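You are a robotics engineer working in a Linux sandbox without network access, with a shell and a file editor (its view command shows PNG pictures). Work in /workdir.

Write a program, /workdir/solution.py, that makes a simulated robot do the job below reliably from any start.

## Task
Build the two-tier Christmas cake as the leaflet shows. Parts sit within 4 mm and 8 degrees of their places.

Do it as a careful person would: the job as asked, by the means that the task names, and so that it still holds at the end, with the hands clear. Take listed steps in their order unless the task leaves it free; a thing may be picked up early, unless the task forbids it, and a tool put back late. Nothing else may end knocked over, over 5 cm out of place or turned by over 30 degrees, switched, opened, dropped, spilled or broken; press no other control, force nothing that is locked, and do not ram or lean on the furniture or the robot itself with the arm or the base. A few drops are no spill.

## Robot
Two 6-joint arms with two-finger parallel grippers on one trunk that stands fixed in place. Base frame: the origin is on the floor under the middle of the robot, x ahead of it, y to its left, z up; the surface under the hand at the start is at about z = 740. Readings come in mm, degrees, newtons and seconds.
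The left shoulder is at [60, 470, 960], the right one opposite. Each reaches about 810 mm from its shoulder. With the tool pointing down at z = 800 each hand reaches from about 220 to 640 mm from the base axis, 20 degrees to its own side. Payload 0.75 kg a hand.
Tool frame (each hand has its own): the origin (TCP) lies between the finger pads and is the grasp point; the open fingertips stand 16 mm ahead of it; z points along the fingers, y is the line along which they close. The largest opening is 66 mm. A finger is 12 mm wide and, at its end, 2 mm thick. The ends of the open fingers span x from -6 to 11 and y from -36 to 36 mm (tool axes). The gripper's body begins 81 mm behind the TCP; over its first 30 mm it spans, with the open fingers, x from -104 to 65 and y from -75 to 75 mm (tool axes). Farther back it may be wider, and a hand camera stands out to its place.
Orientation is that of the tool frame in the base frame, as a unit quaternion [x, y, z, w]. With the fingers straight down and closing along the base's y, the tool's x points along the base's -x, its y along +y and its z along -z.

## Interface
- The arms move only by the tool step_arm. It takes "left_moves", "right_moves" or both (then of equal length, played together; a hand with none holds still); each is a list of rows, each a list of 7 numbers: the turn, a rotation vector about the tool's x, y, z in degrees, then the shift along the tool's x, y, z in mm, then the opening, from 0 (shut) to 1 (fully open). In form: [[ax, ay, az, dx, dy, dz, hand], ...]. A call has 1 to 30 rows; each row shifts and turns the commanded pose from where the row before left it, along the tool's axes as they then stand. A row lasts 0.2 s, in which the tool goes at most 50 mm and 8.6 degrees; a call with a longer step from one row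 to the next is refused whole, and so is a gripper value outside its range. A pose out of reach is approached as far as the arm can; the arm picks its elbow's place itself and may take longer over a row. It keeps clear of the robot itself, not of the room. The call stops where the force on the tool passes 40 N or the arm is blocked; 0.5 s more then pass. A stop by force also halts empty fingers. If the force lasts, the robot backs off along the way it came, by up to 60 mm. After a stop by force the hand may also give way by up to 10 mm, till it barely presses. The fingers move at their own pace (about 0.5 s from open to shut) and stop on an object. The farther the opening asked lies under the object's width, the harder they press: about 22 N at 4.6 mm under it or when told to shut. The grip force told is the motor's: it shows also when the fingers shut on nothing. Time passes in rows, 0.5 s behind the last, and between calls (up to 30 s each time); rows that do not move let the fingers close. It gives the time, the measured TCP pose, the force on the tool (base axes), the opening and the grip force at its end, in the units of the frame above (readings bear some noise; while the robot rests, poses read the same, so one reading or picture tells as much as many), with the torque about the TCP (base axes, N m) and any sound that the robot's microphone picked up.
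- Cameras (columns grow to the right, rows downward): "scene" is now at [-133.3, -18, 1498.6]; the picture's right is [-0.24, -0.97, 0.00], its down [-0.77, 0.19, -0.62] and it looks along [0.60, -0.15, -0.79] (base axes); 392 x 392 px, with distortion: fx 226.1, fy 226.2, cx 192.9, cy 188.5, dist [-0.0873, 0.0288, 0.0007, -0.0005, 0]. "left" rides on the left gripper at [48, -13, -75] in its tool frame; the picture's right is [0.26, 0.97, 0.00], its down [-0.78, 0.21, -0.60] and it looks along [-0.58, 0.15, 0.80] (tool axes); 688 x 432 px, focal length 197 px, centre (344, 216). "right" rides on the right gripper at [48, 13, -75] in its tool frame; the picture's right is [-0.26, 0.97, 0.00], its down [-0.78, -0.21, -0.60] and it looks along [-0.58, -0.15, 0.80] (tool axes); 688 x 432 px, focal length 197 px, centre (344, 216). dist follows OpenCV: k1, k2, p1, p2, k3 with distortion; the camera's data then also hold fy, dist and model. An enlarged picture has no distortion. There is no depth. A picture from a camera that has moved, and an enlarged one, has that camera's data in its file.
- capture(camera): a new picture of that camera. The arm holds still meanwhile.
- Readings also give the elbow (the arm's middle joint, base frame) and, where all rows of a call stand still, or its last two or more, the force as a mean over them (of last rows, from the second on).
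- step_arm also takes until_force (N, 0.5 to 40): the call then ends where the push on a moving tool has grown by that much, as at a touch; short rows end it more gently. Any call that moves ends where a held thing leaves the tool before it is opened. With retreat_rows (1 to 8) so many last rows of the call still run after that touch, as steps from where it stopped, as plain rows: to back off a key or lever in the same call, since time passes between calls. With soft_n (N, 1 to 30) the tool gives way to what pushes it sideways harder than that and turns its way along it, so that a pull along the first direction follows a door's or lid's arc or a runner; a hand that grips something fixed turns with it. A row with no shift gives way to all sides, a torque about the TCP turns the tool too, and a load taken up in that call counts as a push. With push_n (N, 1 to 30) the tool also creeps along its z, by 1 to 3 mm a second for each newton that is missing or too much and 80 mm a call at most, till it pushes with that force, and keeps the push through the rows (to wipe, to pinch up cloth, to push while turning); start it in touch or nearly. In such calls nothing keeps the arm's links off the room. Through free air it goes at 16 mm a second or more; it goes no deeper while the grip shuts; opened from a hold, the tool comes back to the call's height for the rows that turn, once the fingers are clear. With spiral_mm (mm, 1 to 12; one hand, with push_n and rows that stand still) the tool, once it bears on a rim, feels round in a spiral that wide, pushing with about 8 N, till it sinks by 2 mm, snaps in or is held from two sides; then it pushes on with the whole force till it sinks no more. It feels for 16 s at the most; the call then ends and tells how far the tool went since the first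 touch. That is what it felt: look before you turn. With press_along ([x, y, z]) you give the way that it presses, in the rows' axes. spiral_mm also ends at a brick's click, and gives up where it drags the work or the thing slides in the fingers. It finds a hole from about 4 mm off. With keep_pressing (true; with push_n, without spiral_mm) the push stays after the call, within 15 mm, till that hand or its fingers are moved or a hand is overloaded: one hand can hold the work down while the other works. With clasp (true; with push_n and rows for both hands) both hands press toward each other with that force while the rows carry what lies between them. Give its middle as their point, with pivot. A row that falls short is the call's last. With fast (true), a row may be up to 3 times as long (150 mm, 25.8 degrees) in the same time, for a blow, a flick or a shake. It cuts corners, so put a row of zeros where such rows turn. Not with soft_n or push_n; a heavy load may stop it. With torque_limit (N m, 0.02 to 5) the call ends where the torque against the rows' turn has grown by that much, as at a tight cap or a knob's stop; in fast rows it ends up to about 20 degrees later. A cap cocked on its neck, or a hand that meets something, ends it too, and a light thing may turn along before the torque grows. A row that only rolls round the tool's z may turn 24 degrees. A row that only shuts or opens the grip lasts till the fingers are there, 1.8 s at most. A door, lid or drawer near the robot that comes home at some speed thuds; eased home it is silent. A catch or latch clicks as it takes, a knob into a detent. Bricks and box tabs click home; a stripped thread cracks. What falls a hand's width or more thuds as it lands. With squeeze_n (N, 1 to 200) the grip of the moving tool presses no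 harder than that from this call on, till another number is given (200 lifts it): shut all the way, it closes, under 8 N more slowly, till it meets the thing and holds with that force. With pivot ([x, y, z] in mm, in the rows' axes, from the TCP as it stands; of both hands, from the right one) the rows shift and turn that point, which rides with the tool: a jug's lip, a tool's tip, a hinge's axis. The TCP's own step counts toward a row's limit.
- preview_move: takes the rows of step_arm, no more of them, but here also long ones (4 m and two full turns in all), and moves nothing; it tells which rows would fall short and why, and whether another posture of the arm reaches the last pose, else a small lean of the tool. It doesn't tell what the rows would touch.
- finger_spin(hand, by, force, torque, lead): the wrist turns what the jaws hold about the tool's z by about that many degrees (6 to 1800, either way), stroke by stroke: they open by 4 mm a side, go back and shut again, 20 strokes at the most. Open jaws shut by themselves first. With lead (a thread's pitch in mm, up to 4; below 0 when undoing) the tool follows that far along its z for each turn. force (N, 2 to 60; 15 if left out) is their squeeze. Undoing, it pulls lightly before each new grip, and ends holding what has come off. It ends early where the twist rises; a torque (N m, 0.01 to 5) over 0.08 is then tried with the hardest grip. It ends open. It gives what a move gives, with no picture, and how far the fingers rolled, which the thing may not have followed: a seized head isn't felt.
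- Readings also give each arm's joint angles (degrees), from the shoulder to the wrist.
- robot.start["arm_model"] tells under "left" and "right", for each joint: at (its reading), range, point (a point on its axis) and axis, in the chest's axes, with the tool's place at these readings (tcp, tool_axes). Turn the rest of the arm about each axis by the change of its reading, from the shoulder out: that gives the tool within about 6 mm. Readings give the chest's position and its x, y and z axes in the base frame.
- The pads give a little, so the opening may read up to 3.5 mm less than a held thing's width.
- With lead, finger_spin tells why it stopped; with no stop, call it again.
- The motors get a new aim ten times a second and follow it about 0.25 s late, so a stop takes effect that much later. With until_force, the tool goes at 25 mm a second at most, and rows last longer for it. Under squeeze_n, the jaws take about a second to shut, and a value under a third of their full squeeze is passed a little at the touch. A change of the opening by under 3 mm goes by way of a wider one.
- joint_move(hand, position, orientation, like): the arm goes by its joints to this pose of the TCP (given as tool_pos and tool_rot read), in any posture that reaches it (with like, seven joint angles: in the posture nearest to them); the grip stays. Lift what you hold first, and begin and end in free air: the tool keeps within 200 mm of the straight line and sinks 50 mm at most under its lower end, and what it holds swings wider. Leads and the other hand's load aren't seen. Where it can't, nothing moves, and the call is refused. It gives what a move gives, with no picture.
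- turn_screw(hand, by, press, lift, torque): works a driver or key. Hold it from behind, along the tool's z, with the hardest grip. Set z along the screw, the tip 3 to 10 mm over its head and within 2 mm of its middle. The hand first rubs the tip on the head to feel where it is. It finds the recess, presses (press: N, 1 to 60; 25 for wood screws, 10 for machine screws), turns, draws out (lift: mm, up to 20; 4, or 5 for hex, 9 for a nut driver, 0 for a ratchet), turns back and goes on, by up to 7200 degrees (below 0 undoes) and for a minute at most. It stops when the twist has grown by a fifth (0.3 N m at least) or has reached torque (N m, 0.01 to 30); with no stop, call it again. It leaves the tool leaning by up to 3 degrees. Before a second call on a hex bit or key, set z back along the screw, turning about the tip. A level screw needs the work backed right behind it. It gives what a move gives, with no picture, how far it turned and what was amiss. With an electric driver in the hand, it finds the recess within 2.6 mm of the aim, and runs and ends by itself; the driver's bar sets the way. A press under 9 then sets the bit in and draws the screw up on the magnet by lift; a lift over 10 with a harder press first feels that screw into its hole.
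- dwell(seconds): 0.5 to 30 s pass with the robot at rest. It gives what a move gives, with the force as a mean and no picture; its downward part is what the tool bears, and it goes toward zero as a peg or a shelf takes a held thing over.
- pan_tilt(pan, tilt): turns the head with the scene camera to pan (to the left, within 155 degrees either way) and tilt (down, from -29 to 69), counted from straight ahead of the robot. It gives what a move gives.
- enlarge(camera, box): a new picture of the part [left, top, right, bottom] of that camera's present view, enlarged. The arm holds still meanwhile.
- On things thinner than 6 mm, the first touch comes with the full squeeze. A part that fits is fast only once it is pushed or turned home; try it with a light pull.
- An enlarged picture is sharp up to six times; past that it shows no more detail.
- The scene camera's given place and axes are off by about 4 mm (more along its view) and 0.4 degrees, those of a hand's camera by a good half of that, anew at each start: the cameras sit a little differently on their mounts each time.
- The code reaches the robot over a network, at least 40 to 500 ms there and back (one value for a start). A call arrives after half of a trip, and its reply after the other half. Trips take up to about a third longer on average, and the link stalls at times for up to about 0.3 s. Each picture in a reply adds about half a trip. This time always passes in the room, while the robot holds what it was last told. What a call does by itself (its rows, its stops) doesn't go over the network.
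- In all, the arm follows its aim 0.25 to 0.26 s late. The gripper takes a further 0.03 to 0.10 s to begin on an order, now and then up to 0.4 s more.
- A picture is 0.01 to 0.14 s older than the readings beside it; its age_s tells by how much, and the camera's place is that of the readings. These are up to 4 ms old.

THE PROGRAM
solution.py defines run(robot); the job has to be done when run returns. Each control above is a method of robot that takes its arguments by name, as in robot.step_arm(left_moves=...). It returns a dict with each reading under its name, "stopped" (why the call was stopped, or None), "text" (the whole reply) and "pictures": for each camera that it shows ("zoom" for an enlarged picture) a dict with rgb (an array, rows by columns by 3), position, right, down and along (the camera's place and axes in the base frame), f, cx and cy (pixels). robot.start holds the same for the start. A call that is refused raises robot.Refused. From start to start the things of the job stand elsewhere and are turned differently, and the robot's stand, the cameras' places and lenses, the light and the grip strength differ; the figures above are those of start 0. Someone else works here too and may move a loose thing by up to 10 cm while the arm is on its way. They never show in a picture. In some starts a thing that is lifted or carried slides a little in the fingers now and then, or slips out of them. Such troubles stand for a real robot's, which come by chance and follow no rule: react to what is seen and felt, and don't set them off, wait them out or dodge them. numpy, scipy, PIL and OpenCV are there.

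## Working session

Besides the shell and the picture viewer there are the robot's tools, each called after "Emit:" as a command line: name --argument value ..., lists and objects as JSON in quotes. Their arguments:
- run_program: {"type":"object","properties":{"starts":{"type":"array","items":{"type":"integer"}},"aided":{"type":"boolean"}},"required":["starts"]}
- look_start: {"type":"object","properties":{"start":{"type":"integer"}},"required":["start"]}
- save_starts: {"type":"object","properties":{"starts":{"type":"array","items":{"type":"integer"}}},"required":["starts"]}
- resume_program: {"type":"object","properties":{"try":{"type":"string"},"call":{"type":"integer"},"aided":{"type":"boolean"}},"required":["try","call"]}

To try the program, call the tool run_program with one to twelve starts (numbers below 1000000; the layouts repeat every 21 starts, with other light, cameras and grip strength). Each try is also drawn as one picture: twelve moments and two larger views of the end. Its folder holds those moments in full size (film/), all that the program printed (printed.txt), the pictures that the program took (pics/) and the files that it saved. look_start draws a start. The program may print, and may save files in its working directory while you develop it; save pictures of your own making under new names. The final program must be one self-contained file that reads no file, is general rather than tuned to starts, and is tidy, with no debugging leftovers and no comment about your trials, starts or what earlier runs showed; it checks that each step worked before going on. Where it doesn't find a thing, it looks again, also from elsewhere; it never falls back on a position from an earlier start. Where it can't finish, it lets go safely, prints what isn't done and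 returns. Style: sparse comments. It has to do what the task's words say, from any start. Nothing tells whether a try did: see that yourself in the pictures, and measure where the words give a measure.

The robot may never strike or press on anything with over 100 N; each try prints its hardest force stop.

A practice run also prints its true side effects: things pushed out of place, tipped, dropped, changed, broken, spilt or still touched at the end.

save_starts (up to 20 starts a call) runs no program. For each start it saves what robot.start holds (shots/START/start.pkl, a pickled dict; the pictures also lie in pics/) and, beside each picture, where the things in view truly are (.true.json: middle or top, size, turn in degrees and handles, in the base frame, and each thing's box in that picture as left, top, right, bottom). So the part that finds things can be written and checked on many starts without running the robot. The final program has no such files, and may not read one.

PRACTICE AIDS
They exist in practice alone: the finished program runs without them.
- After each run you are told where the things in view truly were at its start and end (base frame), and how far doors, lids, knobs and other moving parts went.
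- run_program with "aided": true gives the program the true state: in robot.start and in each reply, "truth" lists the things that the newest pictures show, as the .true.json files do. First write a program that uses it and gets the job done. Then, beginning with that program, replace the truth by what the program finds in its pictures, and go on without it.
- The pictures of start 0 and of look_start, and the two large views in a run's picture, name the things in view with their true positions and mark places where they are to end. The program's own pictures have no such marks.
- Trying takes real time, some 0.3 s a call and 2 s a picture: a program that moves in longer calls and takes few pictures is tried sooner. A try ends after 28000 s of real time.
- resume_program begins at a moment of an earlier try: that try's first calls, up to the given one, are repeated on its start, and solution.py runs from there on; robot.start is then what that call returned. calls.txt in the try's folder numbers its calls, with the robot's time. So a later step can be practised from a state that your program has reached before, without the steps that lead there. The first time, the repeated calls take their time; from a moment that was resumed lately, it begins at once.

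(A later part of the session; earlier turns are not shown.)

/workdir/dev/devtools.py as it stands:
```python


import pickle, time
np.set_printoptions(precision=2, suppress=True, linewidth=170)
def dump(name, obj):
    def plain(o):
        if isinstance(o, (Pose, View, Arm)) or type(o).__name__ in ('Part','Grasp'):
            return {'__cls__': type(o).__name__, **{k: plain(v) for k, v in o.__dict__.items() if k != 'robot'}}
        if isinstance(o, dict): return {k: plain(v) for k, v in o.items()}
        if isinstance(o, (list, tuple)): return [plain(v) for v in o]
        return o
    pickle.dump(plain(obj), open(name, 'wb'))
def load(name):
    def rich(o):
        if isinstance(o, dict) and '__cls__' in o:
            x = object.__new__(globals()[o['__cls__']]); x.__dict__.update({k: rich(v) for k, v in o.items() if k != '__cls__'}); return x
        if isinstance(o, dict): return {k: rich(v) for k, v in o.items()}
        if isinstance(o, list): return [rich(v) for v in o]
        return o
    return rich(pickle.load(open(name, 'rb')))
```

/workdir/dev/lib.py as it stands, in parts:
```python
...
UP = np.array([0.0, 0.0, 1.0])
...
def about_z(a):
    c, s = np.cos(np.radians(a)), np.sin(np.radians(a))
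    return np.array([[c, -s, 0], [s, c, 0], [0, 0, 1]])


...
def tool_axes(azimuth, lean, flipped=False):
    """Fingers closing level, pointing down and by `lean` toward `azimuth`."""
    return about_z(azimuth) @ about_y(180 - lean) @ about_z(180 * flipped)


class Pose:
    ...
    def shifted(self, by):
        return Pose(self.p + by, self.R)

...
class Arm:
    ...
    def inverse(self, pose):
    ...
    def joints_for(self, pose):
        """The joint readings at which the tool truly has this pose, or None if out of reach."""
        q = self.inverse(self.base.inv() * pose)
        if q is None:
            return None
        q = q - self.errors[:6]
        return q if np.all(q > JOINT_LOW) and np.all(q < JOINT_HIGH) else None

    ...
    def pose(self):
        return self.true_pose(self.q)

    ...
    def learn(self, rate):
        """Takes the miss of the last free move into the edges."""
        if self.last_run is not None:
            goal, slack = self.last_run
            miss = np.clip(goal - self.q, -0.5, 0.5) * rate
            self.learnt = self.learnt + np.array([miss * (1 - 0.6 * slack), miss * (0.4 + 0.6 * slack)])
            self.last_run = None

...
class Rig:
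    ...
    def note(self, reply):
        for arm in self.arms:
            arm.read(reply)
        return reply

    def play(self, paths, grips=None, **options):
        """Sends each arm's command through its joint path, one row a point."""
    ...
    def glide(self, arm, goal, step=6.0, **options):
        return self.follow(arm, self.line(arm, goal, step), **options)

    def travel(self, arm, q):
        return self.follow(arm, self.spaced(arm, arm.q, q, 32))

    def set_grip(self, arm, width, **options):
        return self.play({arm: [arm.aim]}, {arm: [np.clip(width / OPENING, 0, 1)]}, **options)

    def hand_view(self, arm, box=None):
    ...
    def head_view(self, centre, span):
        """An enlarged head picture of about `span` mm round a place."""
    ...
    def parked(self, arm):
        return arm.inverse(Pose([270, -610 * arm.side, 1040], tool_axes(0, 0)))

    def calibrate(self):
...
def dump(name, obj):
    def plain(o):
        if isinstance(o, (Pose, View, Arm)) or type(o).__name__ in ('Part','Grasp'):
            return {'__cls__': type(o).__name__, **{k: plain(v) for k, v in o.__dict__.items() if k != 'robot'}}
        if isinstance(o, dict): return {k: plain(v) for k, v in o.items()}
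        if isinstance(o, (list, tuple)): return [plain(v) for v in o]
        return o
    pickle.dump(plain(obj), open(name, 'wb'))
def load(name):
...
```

```bash
cd /workdir && ls -la . src dev runs | head -120 && cat build.sh && cat src/a_core.py
```

```text
.:
total 68
drwxr-xr-x  9 agent agent  4096 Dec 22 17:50 .
drwxr-xr-x 22 root  root   4096 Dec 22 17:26 ..
drwxr-xr-x  2 agent agent  4096 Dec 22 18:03 __pycache__
-rwxr-xr-x  1 agent agent   282 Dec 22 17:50 build.sh
drwxr-xr-x  2 agent agent  4096 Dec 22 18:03 dev
drwxr-xr-x  2 agent agent  4096 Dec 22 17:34 pics
drwxr-xr-x 11 agent agent  4096 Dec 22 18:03 runs
-rw-r--r--  1 agent agent   773 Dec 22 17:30 sheet0.py
drwxr-xr-x 23 agent agent  4096 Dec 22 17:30 shots
-rw-r--r--  1 agent agent 22176 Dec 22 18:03 solution.py
drwxr-xr-x  2 agent agent  4096 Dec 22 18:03 src
drwxr-xr-x  3 agent agent  4096 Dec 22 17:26 start0

dev:
total 3700
drwxr-xr-x 2 agent agent    4096 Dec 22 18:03 .
drwxr-xr-x 9 agent agent    4096 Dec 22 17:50 ..
-rw-r--r-- 1 agent agent    1918 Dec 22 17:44 ba0.py
-rw-r--r-- 1 agent agent    2172 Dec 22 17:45 ba1.py
-rw-r--r-- 1 agent agent  104775 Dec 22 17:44 data6.pkl
-rw-r--r-- 1 agent agent     951 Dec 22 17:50 devtools.py
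-rw-r--r-- 1 agent agent    1640 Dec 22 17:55 dim.py
-rw-r--r-- 1 agent agent     540 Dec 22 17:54 fr.py
-rw-r--r-- 1 agent agent    1072 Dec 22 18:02 gs.py
-rw-r--r-- 1 agent agent    1926 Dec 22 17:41 kin0.py
-rw-r--r-- 1 agent agent   20813 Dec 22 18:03 lib.py
-rw-r--r-- 1 agent agent    1207 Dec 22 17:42 loc0.py
-rw-r--r-- 1 agent agent    2838 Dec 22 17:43 loc1.py
-rw-r--r-- 1 agent agent     682 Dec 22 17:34 m.py
-rw-r--r-- 1 agent agent 2940128 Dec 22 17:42 mos.npy
-rw-r--r-- 1 agent agent  651692 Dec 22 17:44 res6.pkl
-rw-r--r-- 1 agent agent    1627 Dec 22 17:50 t1.py
-rw-r--r-- 1 agent agent    1515 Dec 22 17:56 t2.py
-rw-r--r-- 1 agent agent    1363 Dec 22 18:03 t3.py

runs:
total 44
drwxr-xr-x 11 agent agent 4096 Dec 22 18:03 .
drwxr-xr-x  9 agent agent 4096 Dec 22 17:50 ..
drwxr-xr-x  3 agent agent 4096 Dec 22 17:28 002_start1
drwxr-xr-x  4 agent agent 4096 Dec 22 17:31 004_start0
drwxr-xr-x  4 agent agent 4096 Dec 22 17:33 005_start0
drwxr-xr-x  4 agent agent 4096 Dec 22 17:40 006_start0
drwxr-xr-x  4 agent agent 4096 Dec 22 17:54 007_start0
drwxr-xr-x  4 agent agent 4096 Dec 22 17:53 007_start10
drwxr-xr-x  4 agent agent 4096 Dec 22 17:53 007_start17
drwxr-xr-x  4 agent agent 4096 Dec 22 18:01 008_start0
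drwxr-xr-x  4 agent agent 4096 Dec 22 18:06 009_start0

src:
total 36
drwxr-xr-x 2 agent agent 4096 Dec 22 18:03 .
drwxr-xr-x 9 agent agent 4096 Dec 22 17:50 ..
-rw-r--r-- 1 agent agent 9115 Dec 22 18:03 a_core.py
-rw-r--r-- 1 agent agent 4379 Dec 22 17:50 b_calib.py
-rw-r--r-- 1 agent agent 6368 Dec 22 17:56 c_rig.py
#!/bin/bash
# build.sh [dev script]: with a script, a development build
cd /workdir
if [ -n "$1" ]; then cat src/[a-y]_*.py dev/devtools.py $1 > solution.py; else cat src/[a-z]_*.py > solution.py; fi
cat src/[a-y]_*.py dev/devtools.py > dev/lib.py
python3 -m py_compile solution.py
"""Builds the two-tier Christmas cake. Lengths are in mm, angles in degrees, forces in N."""
import itertools

import cv2
import numpy as np
from scipy.optimize import least_squares
from scipy.spatial.transform import Rotation

COUNTER = 740.0
UP = np.array([0.0, 0.0, 1.0])


class Trouble(Exception):
    """A step did not work."""


def unit(v):
    v = np.asarray(v, float)
    return v / np.linalg.norm(v, axis=-1, keepdims=True)


def turn(v):
    return cv2.Rodrigues(np.radians(np.asarray(v, float)))[0]


def turn_of(R):
    return Rotation.from_matrix(R).as_rotvec(degrees=True)


def about_z(a):
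    c, s = np.cos(np.radians(a)), np.sin(np.radians(a))
    return np.array([[c, -s, 0], [s, c, 0], [0, 0, 1]])


def about_y(a):
    c, s = np.cos(np.radians(a)), np.sin(np.radians(a))
    return np.array([[c, 0, s], [0, 1, 0], [-s, 0, c]])


def heading(v):
    return np.degrees(np.arctan2(v[1], v[0]))


def wrap(a, period=360.0):
    return (a + period / 2) % period - period / 2


def angle_between(a, b):
    return np.degrees(np.arccos(np.clip(unit(a) @ unit(b), -1, 1)))


def tool_axes(azimuth, lean, flipped=False):
    """Fingers closing level, pointing down and by `lean` toward `azimuth`."""
    return about_z(azimuth) @ about_y(180 - lean) @ about_z(180 * flipped)


class Pose:
    def __init__(self, p, R=None):
        self.p = np.array(p, float)
        self.R = np.eye(3) if R is None else np.array(R, float)

    def __mul__(self, other):
        return Pose(self.p + self.R @ other.p, self.R @ other.R)

    def inv(self):
        return Pose(-self.R.T @ self.p, self.R.T)

    def at(self, points):
        return np.asarray(points, float) @ self.R.T + self.p

    def local(self, points):
        return (np.asarray(points, float) - self.p) @ self.R

    def shifted(self, by):
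        return Pose(self.p + by, self.R)

    def toward(self, other, t):
        return Pose(self.p + t * (other.p - self.p), turn(t * turn_of(other.R @ self.R.T)) @ self.R)

    @property
    def axis(self):
        return self.R[:, 2]


class View:
    """A picture with the pinhole camera that took it."""

    def __init__(self, data, camera):
        self.rgb, self.camera = data["rgb"], camera
        self.f, self.c = data["f"], np.array([data["cx"], data["cy"]]) - 0.5
        u, _, v = np.linalg.svd(np.array([data["right"], data["down"], data["along"]]).T)
        self.told = self.pose = Pose(data["position"], u @ v)
        self.q = None

    def project(self, points, pose=None):
        p = (pose or self.pose).local(points)
        return p[..., :2] / np.maximum(p[..., 2:], 1e-3) * self.f + self.c

    def rays(self, pixels, pose=None):
        d = (np.asarray(pixels, float) - self.c) / self.f
        return np.concatenate([d, np.ones_like(d[..., :1])], -1) @ (pose or self.pose).R.T

    def on_level(self, pixels, z, pose=None):
        d, eye = self.rays(pixels, pose), (pose or self.pose).p
        return eye + d * (z - eye[2]) / d[..., 2:]

    def inside(self, pixels, margin=1):
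        h, w = self.rgb.shape[:2]
        u, v = pixels[..., 0], pixels[..., 1]
        return (u >= margin) & (u <= w - 1 - margin) & (v >= margin) & (v <= h - 1 - margin)

    def flat(self, corner, shape, z, step=1.0):
        """The level z seen from above (rows along x, columns along y), and where it is seen."""
        K = np.array([[self.f, 0, self.c[0]], [0, self.f, self.c[1]], [0, 0, 1]])
        o = np.array([corner[0], corner[1], z]) - self.pose.p
        H = K @ self.pose.R.T @ np.array([[0, step, o[0]], [step, 0, o[1]], [0, 0, o[2]]])
        rgb = cv2.warpPerspective(self.rgb, H, shape[::-1], flags=cv2.INTER_CUBIC | cv2.WARP_INVERSE_MAP)
        frame = np.zeros(self.rgb.shape[:2], np.uint8)
        frame[2:-2, 2:-2] = 1
        seen = cv2.warpPerspective(frame, H, shape[::-1], flags=cv2.INTER_NEAREST | cv2.WARP_INVERSE_MAP) > 0
        rows, cols = np.ogrid[:shape[0], :shape[1]]
        return rgb, seen & (H[2, 0] * cols + H[2, 1] * rows + H[2, 2] > 20)


# ---------------------------------------------------------------- arms

UPPER_ARM, ELBOW_OFFSET, FOREARM, HAND = 300.0, 60.0, 300.0, 199.5
OPENING = 66.0
JOINT_LOW = np.array([-170, -100, 22, -150, 10, -171.0])
JOINT_HIGH = np.array([170, 66, 165, 150, 121, 171.0])
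# Joint offsets, base shift, base tilt, camera shift, camera turn: how far each may be off.
ARM_DOUBT = np.array([1, 1, 1, 3, 3, 3, 3, 3, 2, 0.3, 0.3, 2.5, 2.5, 2.5, 0.25, 0.25, 0.25])


class Arm:
    def __init__(self, name, start):
        self.name, self.side = name, 1 if name == "right" else -1
        self.shoulder = np.array(start["arm_model"][name]["point"][1]) + np.round(start["chest position"])
        across = unit([-0.2563 * self.side, 0.9666, 0])
        along = unit([-0.5763, -0.1528 * self.side, 0.8028])
        self.mount = Pose([47.6, 12.7 * self.side, -74.8], np.array([across, np.cross(along, across), along]).T)
        self.set_errors(np.zeros(len(ARM_DOUBT)))
        self.read(start)
        self.aim = self.q
        self.in_step = False
        self.learnt = np.zeros((2, 6))
        self.last_run = None
        self.grip = 1.0
        self.load = None

    def set_errors(self, e):
        self.errors = e
        tilt = turn([e[9], e[10], 0])
        self.base = Pose(self.shoulder + e[6:9] - tilt @ self.shoulder, tilt)
        self.eye = Pose(self.mount.p + e[11:14], turn(e[14:17]) @ self.mount.R)

    def read(self, reply):
        self.q = np.delete(reply[self.name + "_joint angles"], 2)
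        self.width = reply[self.name + "_gripper_width"]
        self.force = np.array(reply[self.name + "_force"])

    def links(self, q):
        R = about_z(self.side * q[0]) @ about_y(q[1])
        elbow = self.shoulder + R @ [ELBOW_OFFSET, 0, UPPER_ARM]
        R = R @ about_y(q[2])
        wrist = elbow + R[:, 2] * FOREARM
        R = R @ about_z(self.side * q[3]) @ about_y(q[4]) @ about_z(self.side * q[5])
        return elbow, wrist, Pose(wrist + R[:, 2] * HAND, R)

    def forward(self, q):
        return self.links(q)[2]

    def inverse(self, pose):
        w = pose.p - pose.axis * HAND - self.shoulder
        upper = np.hypot(UPPER_ARM, ELBOW_OFFSET)
        crank = np.arctan2(ELBOW_OFFSET, UPPER_ARM)
        bend = (w @ w - upper ** 2 - FOREARM ** 2) / (2 * upper * FOREARM)
        if abs(bend) > 1:
            return None
        bend = np.arccos(bend)
        lift = np.arctan2(np.hypot(w[0], w[1]), w[2]) - np.arctan2(FOREARM * np.sin(bend), upper + FOREARM * np.cos(bend))
        M = (about_z(heading(w)) @ about_y(np.degrees(lift + bend))).T @ pose.R
        return np.degrees([self.side * np.arctan2(w[1], w[0]), lift - crank, bend + crank,
                           self.side * np.arctan2(M[1, 2], M[0, 2]), np.arccos(np.clip(M[2, 2], -1, 1)),
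                           self.side * np.arctan2(M[2, 1], -M[2, 0])])

    def true_pose(self, q):
        return self.base * self.forward(q + self.errors[:6])

    def joints_for(self, pose):
        """The joint readings at which the tool truly has this pose, or None if out of reach."""
        q = self.inverse(self.base.inv() * pose)
        if q is None:
            return None
        q = q - self.errors[:6]
        return q if np.all(q > JOINT_LOW) and np.all(q < JOINT_HIGH) else None

    @property
    def pose(self):
        return self.true_pose(self.q)

    def edges(self, q):
        """How far the aim must lie below and above the joints at q for them to move: sag and friction."""
        elbow, wrist, _ = self.links(q)
        lever = np.linalg.norm((elbow - self.shoulder)[:2]) * np.sign(q[1] + 11) + np.linalg.norm((wrist - self.shoulder)[:2])
        middle = np.array([0.1, -0.0024 * lever, -0.27, -0.15, -0.17, 0.2])
        half = np.array([0.14, 0.68 + 0.0008 * abs(lever), 0.44, 0.16, 0.27, 0.2])
        return np.array([middle - half, middle + half]) + self.learnt

    def aims_for(self, path):
        """Aims that draw the joints along the path in spite of sag and friction."""
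        low, high = self.edges(self.q)
        slack = np.clip((self.aim - self.q - low) / np.maximum(high - low, 0.05), 0, 1)
        aims, before = [], self.q
        for q in path:
            slack = np.clip(slack + (q - before) / 0.1, 0, 1)
            low, high = self.edges(q)
            aims.append(q + low + slack * (high - low))
            before = q
        return aims, slack

    def learn(self, rate):
        """Takes the miss of the last free move into the edges."""
        if self.last_run is not None:
            goal, slack = self.last_run
            miss = np.clip(goal - self.q, -0.5, 0.5) * rate
            self.learnt = self.learnt + np.array([miss * (1 - 0.6 * slack), miss * (0.4 + 0.6 * slack)])
            self.last_run = None

    def rows_through(self, aims, grips):
        rows, before = [], self.forward(self.aim)
        for aim, grip in zip(aims, grips):
            pose = self.forward(aim)
            step = before.inv() * pose
            rows.append([*map(float, turn_of(step.R)), *map(float, step.p), float(grip)])
            before, self.aim = pose, aim
        return rows
```

```bash
cd /workdir && cat src/b_calib.py src/c_rig.py dev/devtools.py dev/t3.py dev/m.py
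```

```text
# ---------------------------------------------------------------- calibration on the counter's grain

MAP_CORNER, MAP_SHAPE = np.array([200.0, -800.0]), (620, 1400)


def grain(rgb, seen):
    """The fine pattern of the dark grey counter, and where that counter shows."""
    soft = cv2.blur(rgb, (5, 5)).astype(np.float32)
    high, low = soft.max(2), soft.min(2)
    level = np.median(high[seen]) if seen.any() else 0
    stone = (seen & (high - low < 0.4 * high + 6) & (high < max(2.2 * level, 130))).astype(np.float32)
    log = np.log(cv2.cvtColor(rgb, cv2.COLOR_RGB2GRAY).astype(np.float32) + 12)
    mean = cv2.GaussianBlur(log * stone, (0, 0), 4) / (cv2.GaussianBlur(stone, (0, 0), 4) + 1e-3)
    return np.clip((cv2.GaussianBlur(log, (0, 0), 0.9) - mean) * stone, -0.4, 0.4), stone


def mosaic(views, z=COUNTER, corner=MAP_CORNER, shape=MAP_SHAPE, step=1.0):
    rgb, seen = np.zeros((*shape, 3), np.uint8), np.zeros(shape, bool)
    for view in views:
        part, where = view.flat(corner, shape, z, step)
        rgb[where] = part[where]
        seen |= where
    return rgb, seen


def match_grain(chart, view, reach, half=14, spacing=20):
    """Pairs of a place on the charted counter and the pixel of the view that shows it."""
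    fine, stone = grain(*view.flat(MAP_CORNER, MAP_SHAPE, COUNTER))
    size = (2 * half + 1,) * 2
    usable = (cv2.blur(stone, size) > 0.97) & (cv2.blur((np.abs(fine) > 0.015).astype(np.float32), size) > 0.5)
    m, here, there = half + reach, [], []
    for r, c in itertools.product(range(m, MAP_SHAPE[0] - m, spacing), range(m, MAP_SHAPE[1] - m, spacing)):
        if not usable[r, c]:
            continue
        s = cv2.matchTemplate(chart[r - m:r + m + 1, c - m:c + m + 1],
                              fine[r - half:r + half + 1, c - half:c + half + 1], cv2.TM_CCORR_NORMED)
        _, best, _, (j, i) = cv2.minMaxLoc(s)
        if best > 0.42 and min(i, j) > 0 and max(i, j) < 2 * reach:
            di = (s[i + 1, j] - s[i - 1, j]) / (4 * best - 2 * s[i + 1, j] - 2 * s[i - 1, j] + 1e-9)
            dj = (s[i, j + 1] - s[i, j - 1]) / (4 * best - 2 * s[i, j + 1] - 2 * s[i, j - 1] + 1e-9)
            here.append([r, c])
            there.append([r + i + di - reach, c + j + dj - reach])
    if len(here) < 15:
        return None
    here, there = np.array(here, float), np.array(there)
    _, agree = cv2.findHomography(here, there, cv2.RANSAC, 2.5 if reach > 10 else 1.2)
    if agree is None or agree.sum() < 15:
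        return None
    here, there = (np.insert(p[agree.ravel() > 0] + MAP_CORNER, 2, COUNTER, axis=1) for p in (here, there))
    return there, view.project(here)


def locate(chart, view):
    """Corrects the view's pose by the counter's grain; gives the pairs that it rests on."""
    for reach in (42, 8, 3):
        pairs = match_grain(chart, view, reach)
        if pairs is None:
            return None

        def moved(x):
            return Pose(view.pose.p + x[3:], turn(x[:3]) @ view.pose.R)

        fit = least_squares(lambda x: (view.project(pairs[0], moved(x)) - pairs[1]).ravel(), np.zeros(6),
                            loss="soft_l1", f_scale=0.4, x_scale=[0.3] * 3 + [1] * 3)
        view.pose = moved(fit.x)
    keep = np.linspace(0, len(pairs[0]) - 1, min(len(pairs[0]), 70)).astype(int)
    return pairs[0][keep], pairs[1][keep]


def fit_errors(arms, head, sightings):
    """Fits both arms' errors and the head camera's; gives the head's correction and the misfit in pixels."""
    n = len(ARM_DOUBT)
    doubt = np.concatenate([ARM_DOUBT, ARM_DOUBT, [0.4, 0.4, 0.3, 3, 3, 5]])

    def head_correction(x):
        R = turn(x[2 * n:2 * n + 3])
        return Pose(head + x[2 * n + 3:] - R @ head, R)

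    def misfit(x):
        x = x * doubt
        for i, arm in enumerate(arms):
            arm.set_errors(x[i * n:i * n + n])
        fix, out = head_correction(x), []
        eye = fix.at(head)
        for arm, view, places, pixels in sightings:
            rays = fix.at(places) - eye
            places = eye + rays * (COUNTER - eye[2]) / rays[:, 2:]
            out.append((view.project(places, arm.true_pose(view.q) * arm.eye) - pixels).ravel())
        return np.concatenate(out)

    x = least_squares(lambda x: np.concatenate([misfit(x), 0.7 * x]), np.zeros(len(doubt)), loss="soft_l1").x
    return head_correction(x * doubt), np.sqrt(np.mean(misfit(x) ** 2))


# ---------------------------------------------------------------- moving and looking

class Rig:
    def __init__(self, robot):
        self.robot = robot
        self.left, self.right = self.arms = Arm("left", robot.start), Arm("right", robot.start)
        self.head_fix = Pose([0, 0, 0])
        self.head = None

    def other(self, arm):
        return self.left if arm is self.right else self.right

    def note(self, reply):
        for arm in self.arms:
            arm.read(reply)
        return reply

    def play(self, paths, grips=None, **options):
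        """Sends each arm's command through its joint path, one row a point."""
        count = max(len(path) for path in paths.values())
        for first in range(0, count, 30):
            moves = {}
            for arm, path in paths.items():
                index = np.minimum(np.arange(first, min(first + 30, count)), len(path) - 1)
                opening = [arm.grip] * len(index) if grips is None else np.asarray(grips[arm])[index]
                moves[arm.name + "_moves"] = arm.rows_through(np.asarray(path)[index], opening)
                arm.grip = opening[-1]
            reply = self.note(self.robot.step_arm(**moves, **options))
            short = [key for key in reply if "out of reach" in key]
            if reply["stopped"] or short:
                for arm in paths:
                    arm.aim, arm.in_step, arm.last_run = arm.q, False, None
                return reply["stopped"] or short[0]
        return None

    def jump(self, arm, q):
        pose = arm.forward(q)
        self.note(self.robot.joint_move(hand=arm.name, position=pose.p.tolist(),
                                        orientation=Rotation.from_matrix(pose.R).as_quat().tolist(),
                                        like=np.insert(q, 2, 0).tolist()))
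        arm.aim, arm.in_step = q, True

    def spaced(self, arm, a, b, speed=40.0):
        """Joint points from a to b, close enough for one row each."""
        probe = [arm.forward(a + (b - a) * t) for t in np.linspace(0, 1, 9)]
        far = max(max(np.linalg.norm(p.p - o.p) / speed, np.linalg.norm(turn_of(p.R @ o.R.T)) / 7.0)
                  for p, o in zip(probe, probe[1:]))
        count = int(8 * far) + 1
        return [a + (b - a) * t for t in np.arange(1, count + 1) / count]

    def follow(self, arm, path, hold=1, **options):
        """Moves along a joint path, then slackens the aim so that the joints stay."""
        aims, slack = arm.aims_for(path)
        rest = path[-1] + arm.edges(path[-1]).mean(0)
        if np.linalg.norm(arm.forward(aims[0]).p - arm.forward(arm.aim).p) > 30:
            aims.insert(0, (arm.aim + aims[0]) / 2)
        arm.last_run = path[-1], slack
        return self.play({arm: aims + [aims[-1]] * hold + [rest]}, **options)

    def line(self, arm, goal, step):
        start = arm.pose
        count = int(max(np.linalg.norm(goal.p - start.p) / step, np.linalg.norm(turn_of(goal.R @ start.R.T)) / 5)) + 1
        path = [arm.joints_for(start.toward(goal, t)) for t in np.arange(1, count + 1) / count]
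        if any(q is None for q in path):
            raise Trouble("a place is out of reach")
        return path

    def glide(self, arm, goal, step=6.0, **options):
        return self.follow(arm, self.line(arm, goal, step), **options)

    def travel(self, arm, q):
        return self.follow(arm, self.spaced(arm, arm.q, q, 32))

    def set_grip(self, arm, width, **options):
        return self.play({arm: [arm.aim]}, {arm: [np.clip(width / OPENING, 0, 1)]}, **options)

    def hand_view(self, arm, box=None):
        if box is None:
            view = View(self.robot.capture(camera=arm.name)["pictures"][arm.name], arm.name)
        else:
            view = View(self.robot.enlarge(camera=arm.name, box=box)["pictures"]["zoom"], arm.name)
        q = arm.inverse(view.told * arm.mount.inv())
        if q is not None and np.abs(q - arm.q).max() < 3:
            arm.q = q
        view.q = arm.q
        view.pose = arm.pose * arm.eye
        return view

    def head_view(self, centre, span):
        """An enlarged head picture of about `span` mm round a place."""
        head = self.head
        size = head.rgb.shape[0]
        half = int(np.clip(span / 2 * head.f / head.pose.local(centre)[2], size / 12 + 0.5, size / 2 - 1))
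        u, v = np.clip(head.project(centre), half, size - half).astype(int).tolist()
        view = View(self.robot.enlarge(camera="scene", box=[u - half, v - half, u + half, v + half])["pictures"]["zoom"], "scene")
        view.pose = self.head_fix * view.told
        return view

    def parked(self, arm):
        return arm.inverse(Pose([270, -610 * arm.side, 1040], tool_axes(0, 0)))

    def calibrate(self):
        for arm in self.arms:
            self.jump(arm, self.parked(arm))
        self.note(self.robot.pan_tilt(pan=-7, tilt=50))
        self.head = View(self.robot.capture(camera="scene")["pictures"]["scene"], "scene")
        self.survey = [self.head_view([x, y, COUNTER], 400) for x in (610, 370) for y in (330, -540, 40, -250)]
        chart = grain(*mosaic(self.survey))[0]
        sightings = []
        stations = [(350, 430, 950, 0, 0, 0), (500, 330, 960, 10, 35, 20), (480, 270, 950, 50, 45, -70),
                    (330, 180, 930, 60, 10, -60), (330, 200, 960, 40, 40, -150), (480, 420, 960, -25, 40, -120),
                    (420, 200, 980, 10, 20, 80), (380, 330, 940, 90, 35, 60)]
        for x, y, z, azimuth, lean, roll in stations:
            paths = {}
            for arm in self.arms:
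                R = tool_axes(azimuth * arm.side, lean) @ about_z(roll * arm.side)
                q = arm.inverse(Pose([x, -y * arm.side, z], R))
                paths[arm] = self.spaced(arm, arm.aim, q) + [q] * 2
            self.play(paths)
            for arm in self.arms:
                view = self.hand_view(arm)
                pairs = locate(chart, view)
                if pairs is not None:
                    sightings.append((arm, view, *pairs))
        self.head_fix, misfit = fit_errors(self.arms, self.head.told.p, sightings)
        for view in self.survey + [self.head]:
            view.pose = self.head_fix * view.told
        print("calibration", len(sightings), misfit, [a.errors.round(2) for a in self.arms])
        self.chart = grain(*mosaic(self.survey))[0]
        self.sightings = sightings


import pickle, time
np.set_printoptions(precision=2, suppress=True, linewidth=170)
def dump(name, obj):
    def plain(o):
        if isinstance(o, (Pose, View, Arm)) or type(o).__name__ in ('Part','Grasp'):
            return {'__cls__': type(o).__name__, **{k: plain(v) for k, v in o.__dict__.items() if k != 'robot'}}
        if isinstance(o, dict): return {k: plain(v) for k, v in o.items()}
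        if isinstance(o, (list, tuple)): return [plain(v) for v in o]
        return o
    pickle.dump(plain(obj), open(name, 'wb'))
def load(name):
    def rich(o):
        if isinstance(o, dict) and '__cls__' in o:
            x = object.__new__(globals()[o['__cls__']]); x.__dict__.update({k: rich(v) for k, v in o.items() if k != '__cls__'}); return x
        if isinstance(o, dict): return {k: rich(v) for k, v in o.items()}
        if isinstance(o, list): return [rich(v) for v in o]
        return o
    return rich(pickle.load(open(name, 'rb')))
def run(robot):
    rig=Rig(robot); t0=time.time()
    rig.calibrate(); L,R=rig.arms
    dump('cal.pkl',dict(survey=rig.survey,arms=rig.arms,head=rig.head,fix=rig.head_fix,chart=rig.chart))
    rig.travel(L,rig.parked(L))
    shots=[]
    def settle(arm,g,n=2,step=6):
        for i in range(n):
            rig.glide(arm,g,step); v=rig.hand_view(arm); arm.learn(.5)
        print('   err',arm.pose.p-g.p)
    def look(tag,c,span=160):
        shots.append((tag,rig.head_view(c,span),rig.hand_view(R),R.pose)); print(tag,R.width,R.force,R.pose.p)
    c=np.array([295.3,-124.5,740])
    for az,lean,off in ((90,11,26.0),(80,22,26.0)):
        Rt=tool_axes(az,lean); f=about_z(az)[:,0]
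        tip=np.array([-0.5,0,16.5])
        g=Pose(c-f*off+UP*3-Rt@tip,Rt)
        rig.travel(R,R.joints_for(g.shifted(UP*150-f*15)))
        settle(R,g.shifted(UP*4-f*15),1,12); settle(R,g,2,4); look('at',c+UP*30)
        rig.set_grip(R,0); rig.play({R:[R.aim]*3}); look('shut',c+UP*30)
        rig.glide(R,g.shifted(UP*50),5); look('up',c+UP*70)
        rig.glide(R,g.shifted(UP*50+[30,-60,0]),12); rig.glide(R,g.shifted(UP*50),12); look('moved',c+UP*70)
        settle(R,g.shifted(UP*10),1); rig.glide(R,g.shifted(-UP*1),3); rig.set_grip(R,66); look('down',c+UP*30)
        rig.glide(R,g.shifted(UP*4-f*15)); rig.glide(R,g.shifted(UP*150-f*15),15)
    dump('shots.pkl',shots)
import cv2,sys,numpy as np
# montage: m.py out cols rot files...
out,cols,rot=sys.argv[1],int(sys.argv[2]),int(sys.argv[3])
ims=[]
for f in sys.argv[4:]:
    im=cv2.imread(f)
    if rot: im=im[::-1,::-1].copy()
    cv2.putText(im,f.split('/')[-1][:-4],(3,14),0,0.5,(0,255,255),1)
    ims.append(im)
H=max(i.shape[0] for i in ims);W=max(i.shape[1] for i in ims)
ims=[cv2.copyMakeBorder(i,0,H-i.shape[0],0,W-i.shape[1],0) for i in ims]
while len(ims)%cols: ims.append(ims[0]*0)
im=np.vstack([np.hstack(ims[i:i+cols]) for i in range(0,len(ims),cols)])
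s=min(1,1500/im.shape[1],1500/im.shape[0])
if s<1: im=cv2.resize(im,None,fx=s,fy=s,interpolation=cv2.INTER_AREA)
cv2.imwrite(out,im)
```

```bash
cd /workdir && cat runs/009_start0/printed.txt; ls runs/009_start0/pics | grep png | tail -30; cat > dev/v9.py <<'E'
import sys; sys.path.insert(0,'dev')
from lib import *
s=load('runs/009_start0/shots.pkl')
a=[cv2.resize(x[1].rgb,(300,300)) for x in s]
b=[cv2.resize(x[2].rgb[:,128:560],(300,300)) for x in s]
im=np.vstack([np.hstack(a[:5]),np.hstack(b[:5]),np.hstack(a[5:]),np.hstack(b[5:])])
cv2.imwrite('pics/v9.png',im[...,::-1])
E
python3 dev/v9.py
```

```text
calibration 16 0.18006346376432086 [array([ 0.29, -0.16,  0.16, -0.76,  1.15, -2.31, -1.54,  0.18,  0.25,  0.16,  0.06,  2.65, -0.75, -1.38,  0.07, -0.26,  0.02]), array([-0.58, -0.45,  0.24,  2.21,  1.76,  0.26,  1.62, -0.86, -0.34,  0.24,  0.4 ,  0.72, -1.35,  1.94,  0.04,  0.11,  0.01])]
   err [-0.71 -0.02  2.31]
   err [ 0.48  0.14 -0.03]
at 66.0 [ 0.7  1.2 -1.8] [ 295.8  -153.99  759.09]
shut 0.2 [-0.7 -1.1  0.6] [ 296.85 -154.59  759.44]
up 0.2 [ 0.4 -0.9 -0.4] [ 294.12 -154.42  809.11]
moved 0.2 [-0.7  0.3 -2.3] [ 293.71 -155.92  808.67]
   err [-0.41 -1.01 -0.48]
down 66.1 [-2.6 -2.9 -0.9] [ 295.37 -154.08  758.55]
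   err [-0.56 -0.1   0.67]
   err [ 0.8  -0.27  0.85]
at 66.1 [-1.8 -0.2  1. ] [ 290.36 -156.71  759.09]
shut 0.0 [-1.5  0.5 -0.4] [ 290.72 -154.86  759.68]
up 0.0 [-1.2 -1.  -1.1] [ 288.55 -154.98  808.13]
moved 0.0 [-0.4  0.7 -0.3] [ 287.68 -156.62  806.62]
   err [ 0.1   0.92 -1.59]
down 65.8 [-1.8 -0.6  0. ] [ 290.24 -155.97  758.6 ]
044_left.png
045_right.png
051_right.png
053_right.png
056_right.png
057_zoom.png
058_right.png
062_zoom.png
063_right.png
065_zoom.png
067_right.png
071_zoom.png
072_right.png
074_right.png
078_zoom.png
079_right.png
085_right.png
088_right.png
090_right.png
091_zoom.png
092_right.png
096_zoom.png
097_right.png
099_zoom.png
100_right.png
104_zoom.png
105_right.png
108_right.png
111_zoom.png
112_right.png
```

View /workdir/pics/v9.png

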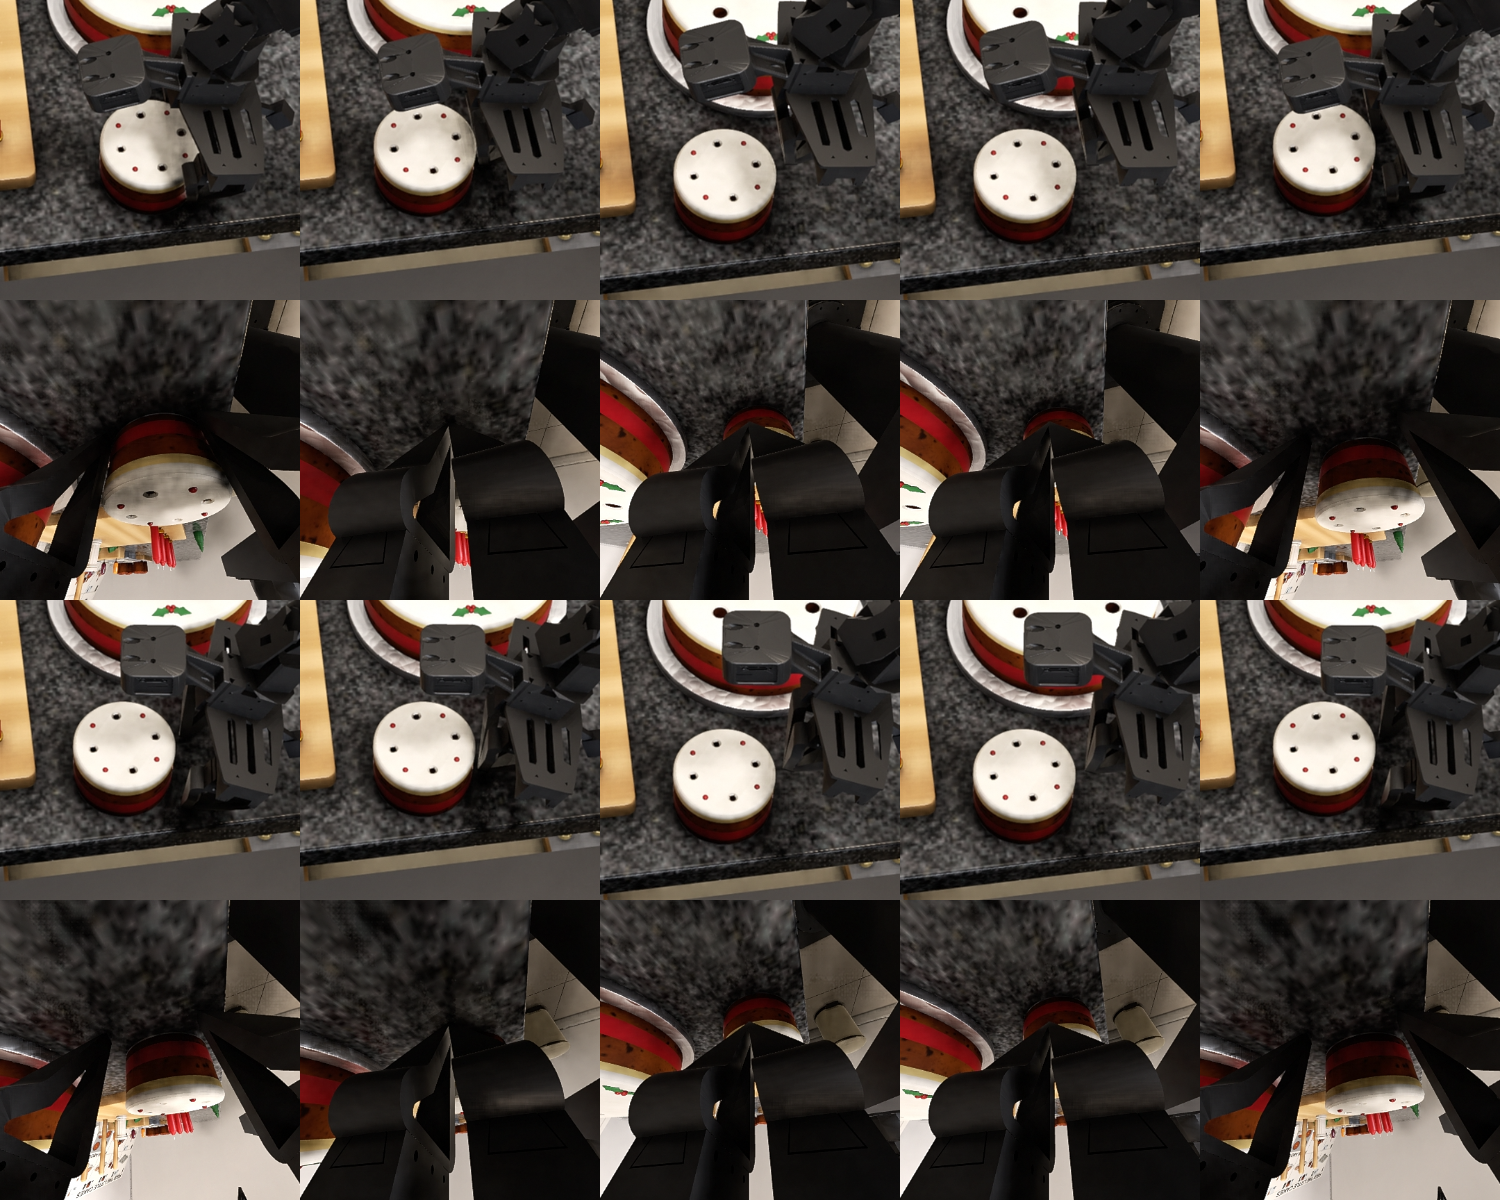

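View /workdir/start0/pics/000_scene.png

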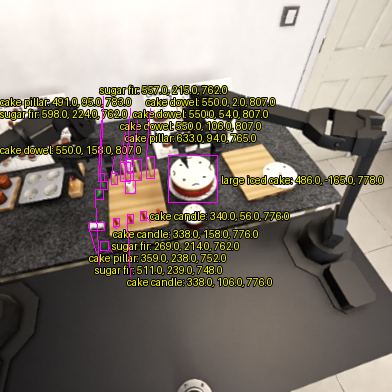

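```bash
cd /workdir && cat > dev/t4.py <<'E'
def run(robot):
    rig=Rig(robot); t0=time.time()
    rig.calibrate(); L,R=rig.arms
    dump('cal.pkl',dict(survey=rig.survey,arms=rig.arms,head=rig.head,fix=rig.head_fix,chart=rig.chart))
    rig.travel(L,rig.parked(L))
    shots=[]
    def settle(arm,g,n=2,step=6):
        for i in range(n):
            rig.glide(arm,g,step); v=rig.hand_view(arm); arm.learn(.5)
        print('   err',arm.pose.p-g.p)
    def look(tag,c,span=200):
        shots.append((tag,rig.head_view(c,span),rig.hand_view(R),R.pose)); print(tag,R.width,R.force,R.pose.p)
    c=np.array([295.3,-124.5,740])
    az,lean=0,48
    Rt=tool_axes(az,lean,True); f=about_z(az)[:,0]
    K=np.array([-29,0,-55])
    def at(d,h=38): return Pose(c+f*d+UP*h-Rt@K,Rt)
    print(R.joints_for(at(20)),R.joints_for(at(20,180)))
    rig.travel(R,R.joints_for(at(20,180)))
    settle(R,at(20,65),2,12); look('over',c+UP*30)
    settle(R,at(20),1,4); look('at',c+UP*30)
    settle(R,at(6),1,3); look('d6',c+UP*30)
    settle(R,at(-5),1,3); look('d-5',c+UP*30)
    rig.set_grip(R,0); rig.play({R:[R.aim]*3}); look('shut',c+UP*30)
    rig.glide(R,at(0,100),5); look('up',c+UP*70)
    rig.glide(R,at(0,120).shifted([30,-60,0]),12); rig.glide(R,at(0,100),12); look('moved',c+UP*70)
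    rig.note(robot.dwell(seconds=20)); look('waited',c+UP*70)
    settle(R,at(0,50),1); rig.glide(R,at(0,37),3); rig.set_grip(R,66); look('down',c+UP*30)
    rig.glide(R,at(20)); rig.glide(R,at(20,150),10); look('away',c+UP*30)
    dump('shots.pkl',shots)
E
./build.sh dev/t4.py; python3 - <<'E'
import sys; sys.path.insert(0,'dev')
from lib import *
d=load('runs/009_start0/cal.pkl'); R=d['arms'][1]
c=np.array([295.3,-124.5,740]);K=np.array([-29,0,-55])
for az in range(-60,120,15):
    Rt=tool_axes(az,48,True)
    print(az,R.inverse(Pose(c+UP*38-Rt@K,Rt)),R.inverse(Pose([486,-165,908]-Rt@K,Rt)),R.inverse(Pose([579,-65,908]-Rt@K,Rt)))
E
```

```text
-60 [ 65.6   47.47  90.35 -38.13  78.14 -33.91] [ 44.94  45.77  63.7  -45.95  87.57 -65.75] None
-45 [ 67.    45.    96.1  -47.26  69.76 -38.36] [ 45.27  41.04  72.67 -50.43  74.58 -71.76] None
-30 [ 67.78  42.48 102.1  -57.46  60.86 -41.11] [ 44.93  36.8   80.59 -54.85  61.36 -77.67] None
-15 [ 67.8   40.09 107.98 -69.56  51.89 -41.82] [ 43.87  33.17  87.28 -59.01  47.91 -83.94] None
0 [ 66.91  37.97 113.4  -84.59  43.37 -39.92] [ 42.06  30.29  92.51 -62.11  34.28 -91.52] [  43.22   61.57   32.98  -39.2    53.63 -122.03]
15 [  65.03   36.24  118.02 -103.77   35.9   -34.58] [  39.61   28.31   96.08  -61.13   20.7  -103.47] [  41.37   56.2    43.55  -31.12   39.69 -136.73]
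30 [  62.18   35.    121.49 -128.05   30.17  -25.01] [  36.73   27.35   97.79  -35.42    8.64 -140.38] [  39.19   53.92   48.    -13.27   31.13 -162.41]
45 [  58.58   34.3   123.5  -157.25   26.82  -11.34] [ 33.72  27.49  97.54  48.28  11.23 124.67] [ 36.89  53.85  48.13  11.81  30.84 164.38]
60 [ 54.61  34.18 123.86 170.91  26.2    4.56] [30.92 28.72 95.35 62.19 24.1  99.61] [ 34.69  55.98  43.97  30.33  38.98 137.98]
75 [ 50.79  34.63 122.55 140.16  28.4   19.53] [28.62 30.94 91.34 61.51 37.74 89.38] [ 32.82  61.09  33.93  38.9   52.62 122.67]
90 [ 47.58  35.64 119.68 113.61  33.17  30.98] [27.   34.03 85.71 58.01 51.33 82.28] None
105 [ 45.27  37.17 115.52  92.31  39.97  38.09] [26.12 37.82 78.69 53.75 64.73 76.16] None
```

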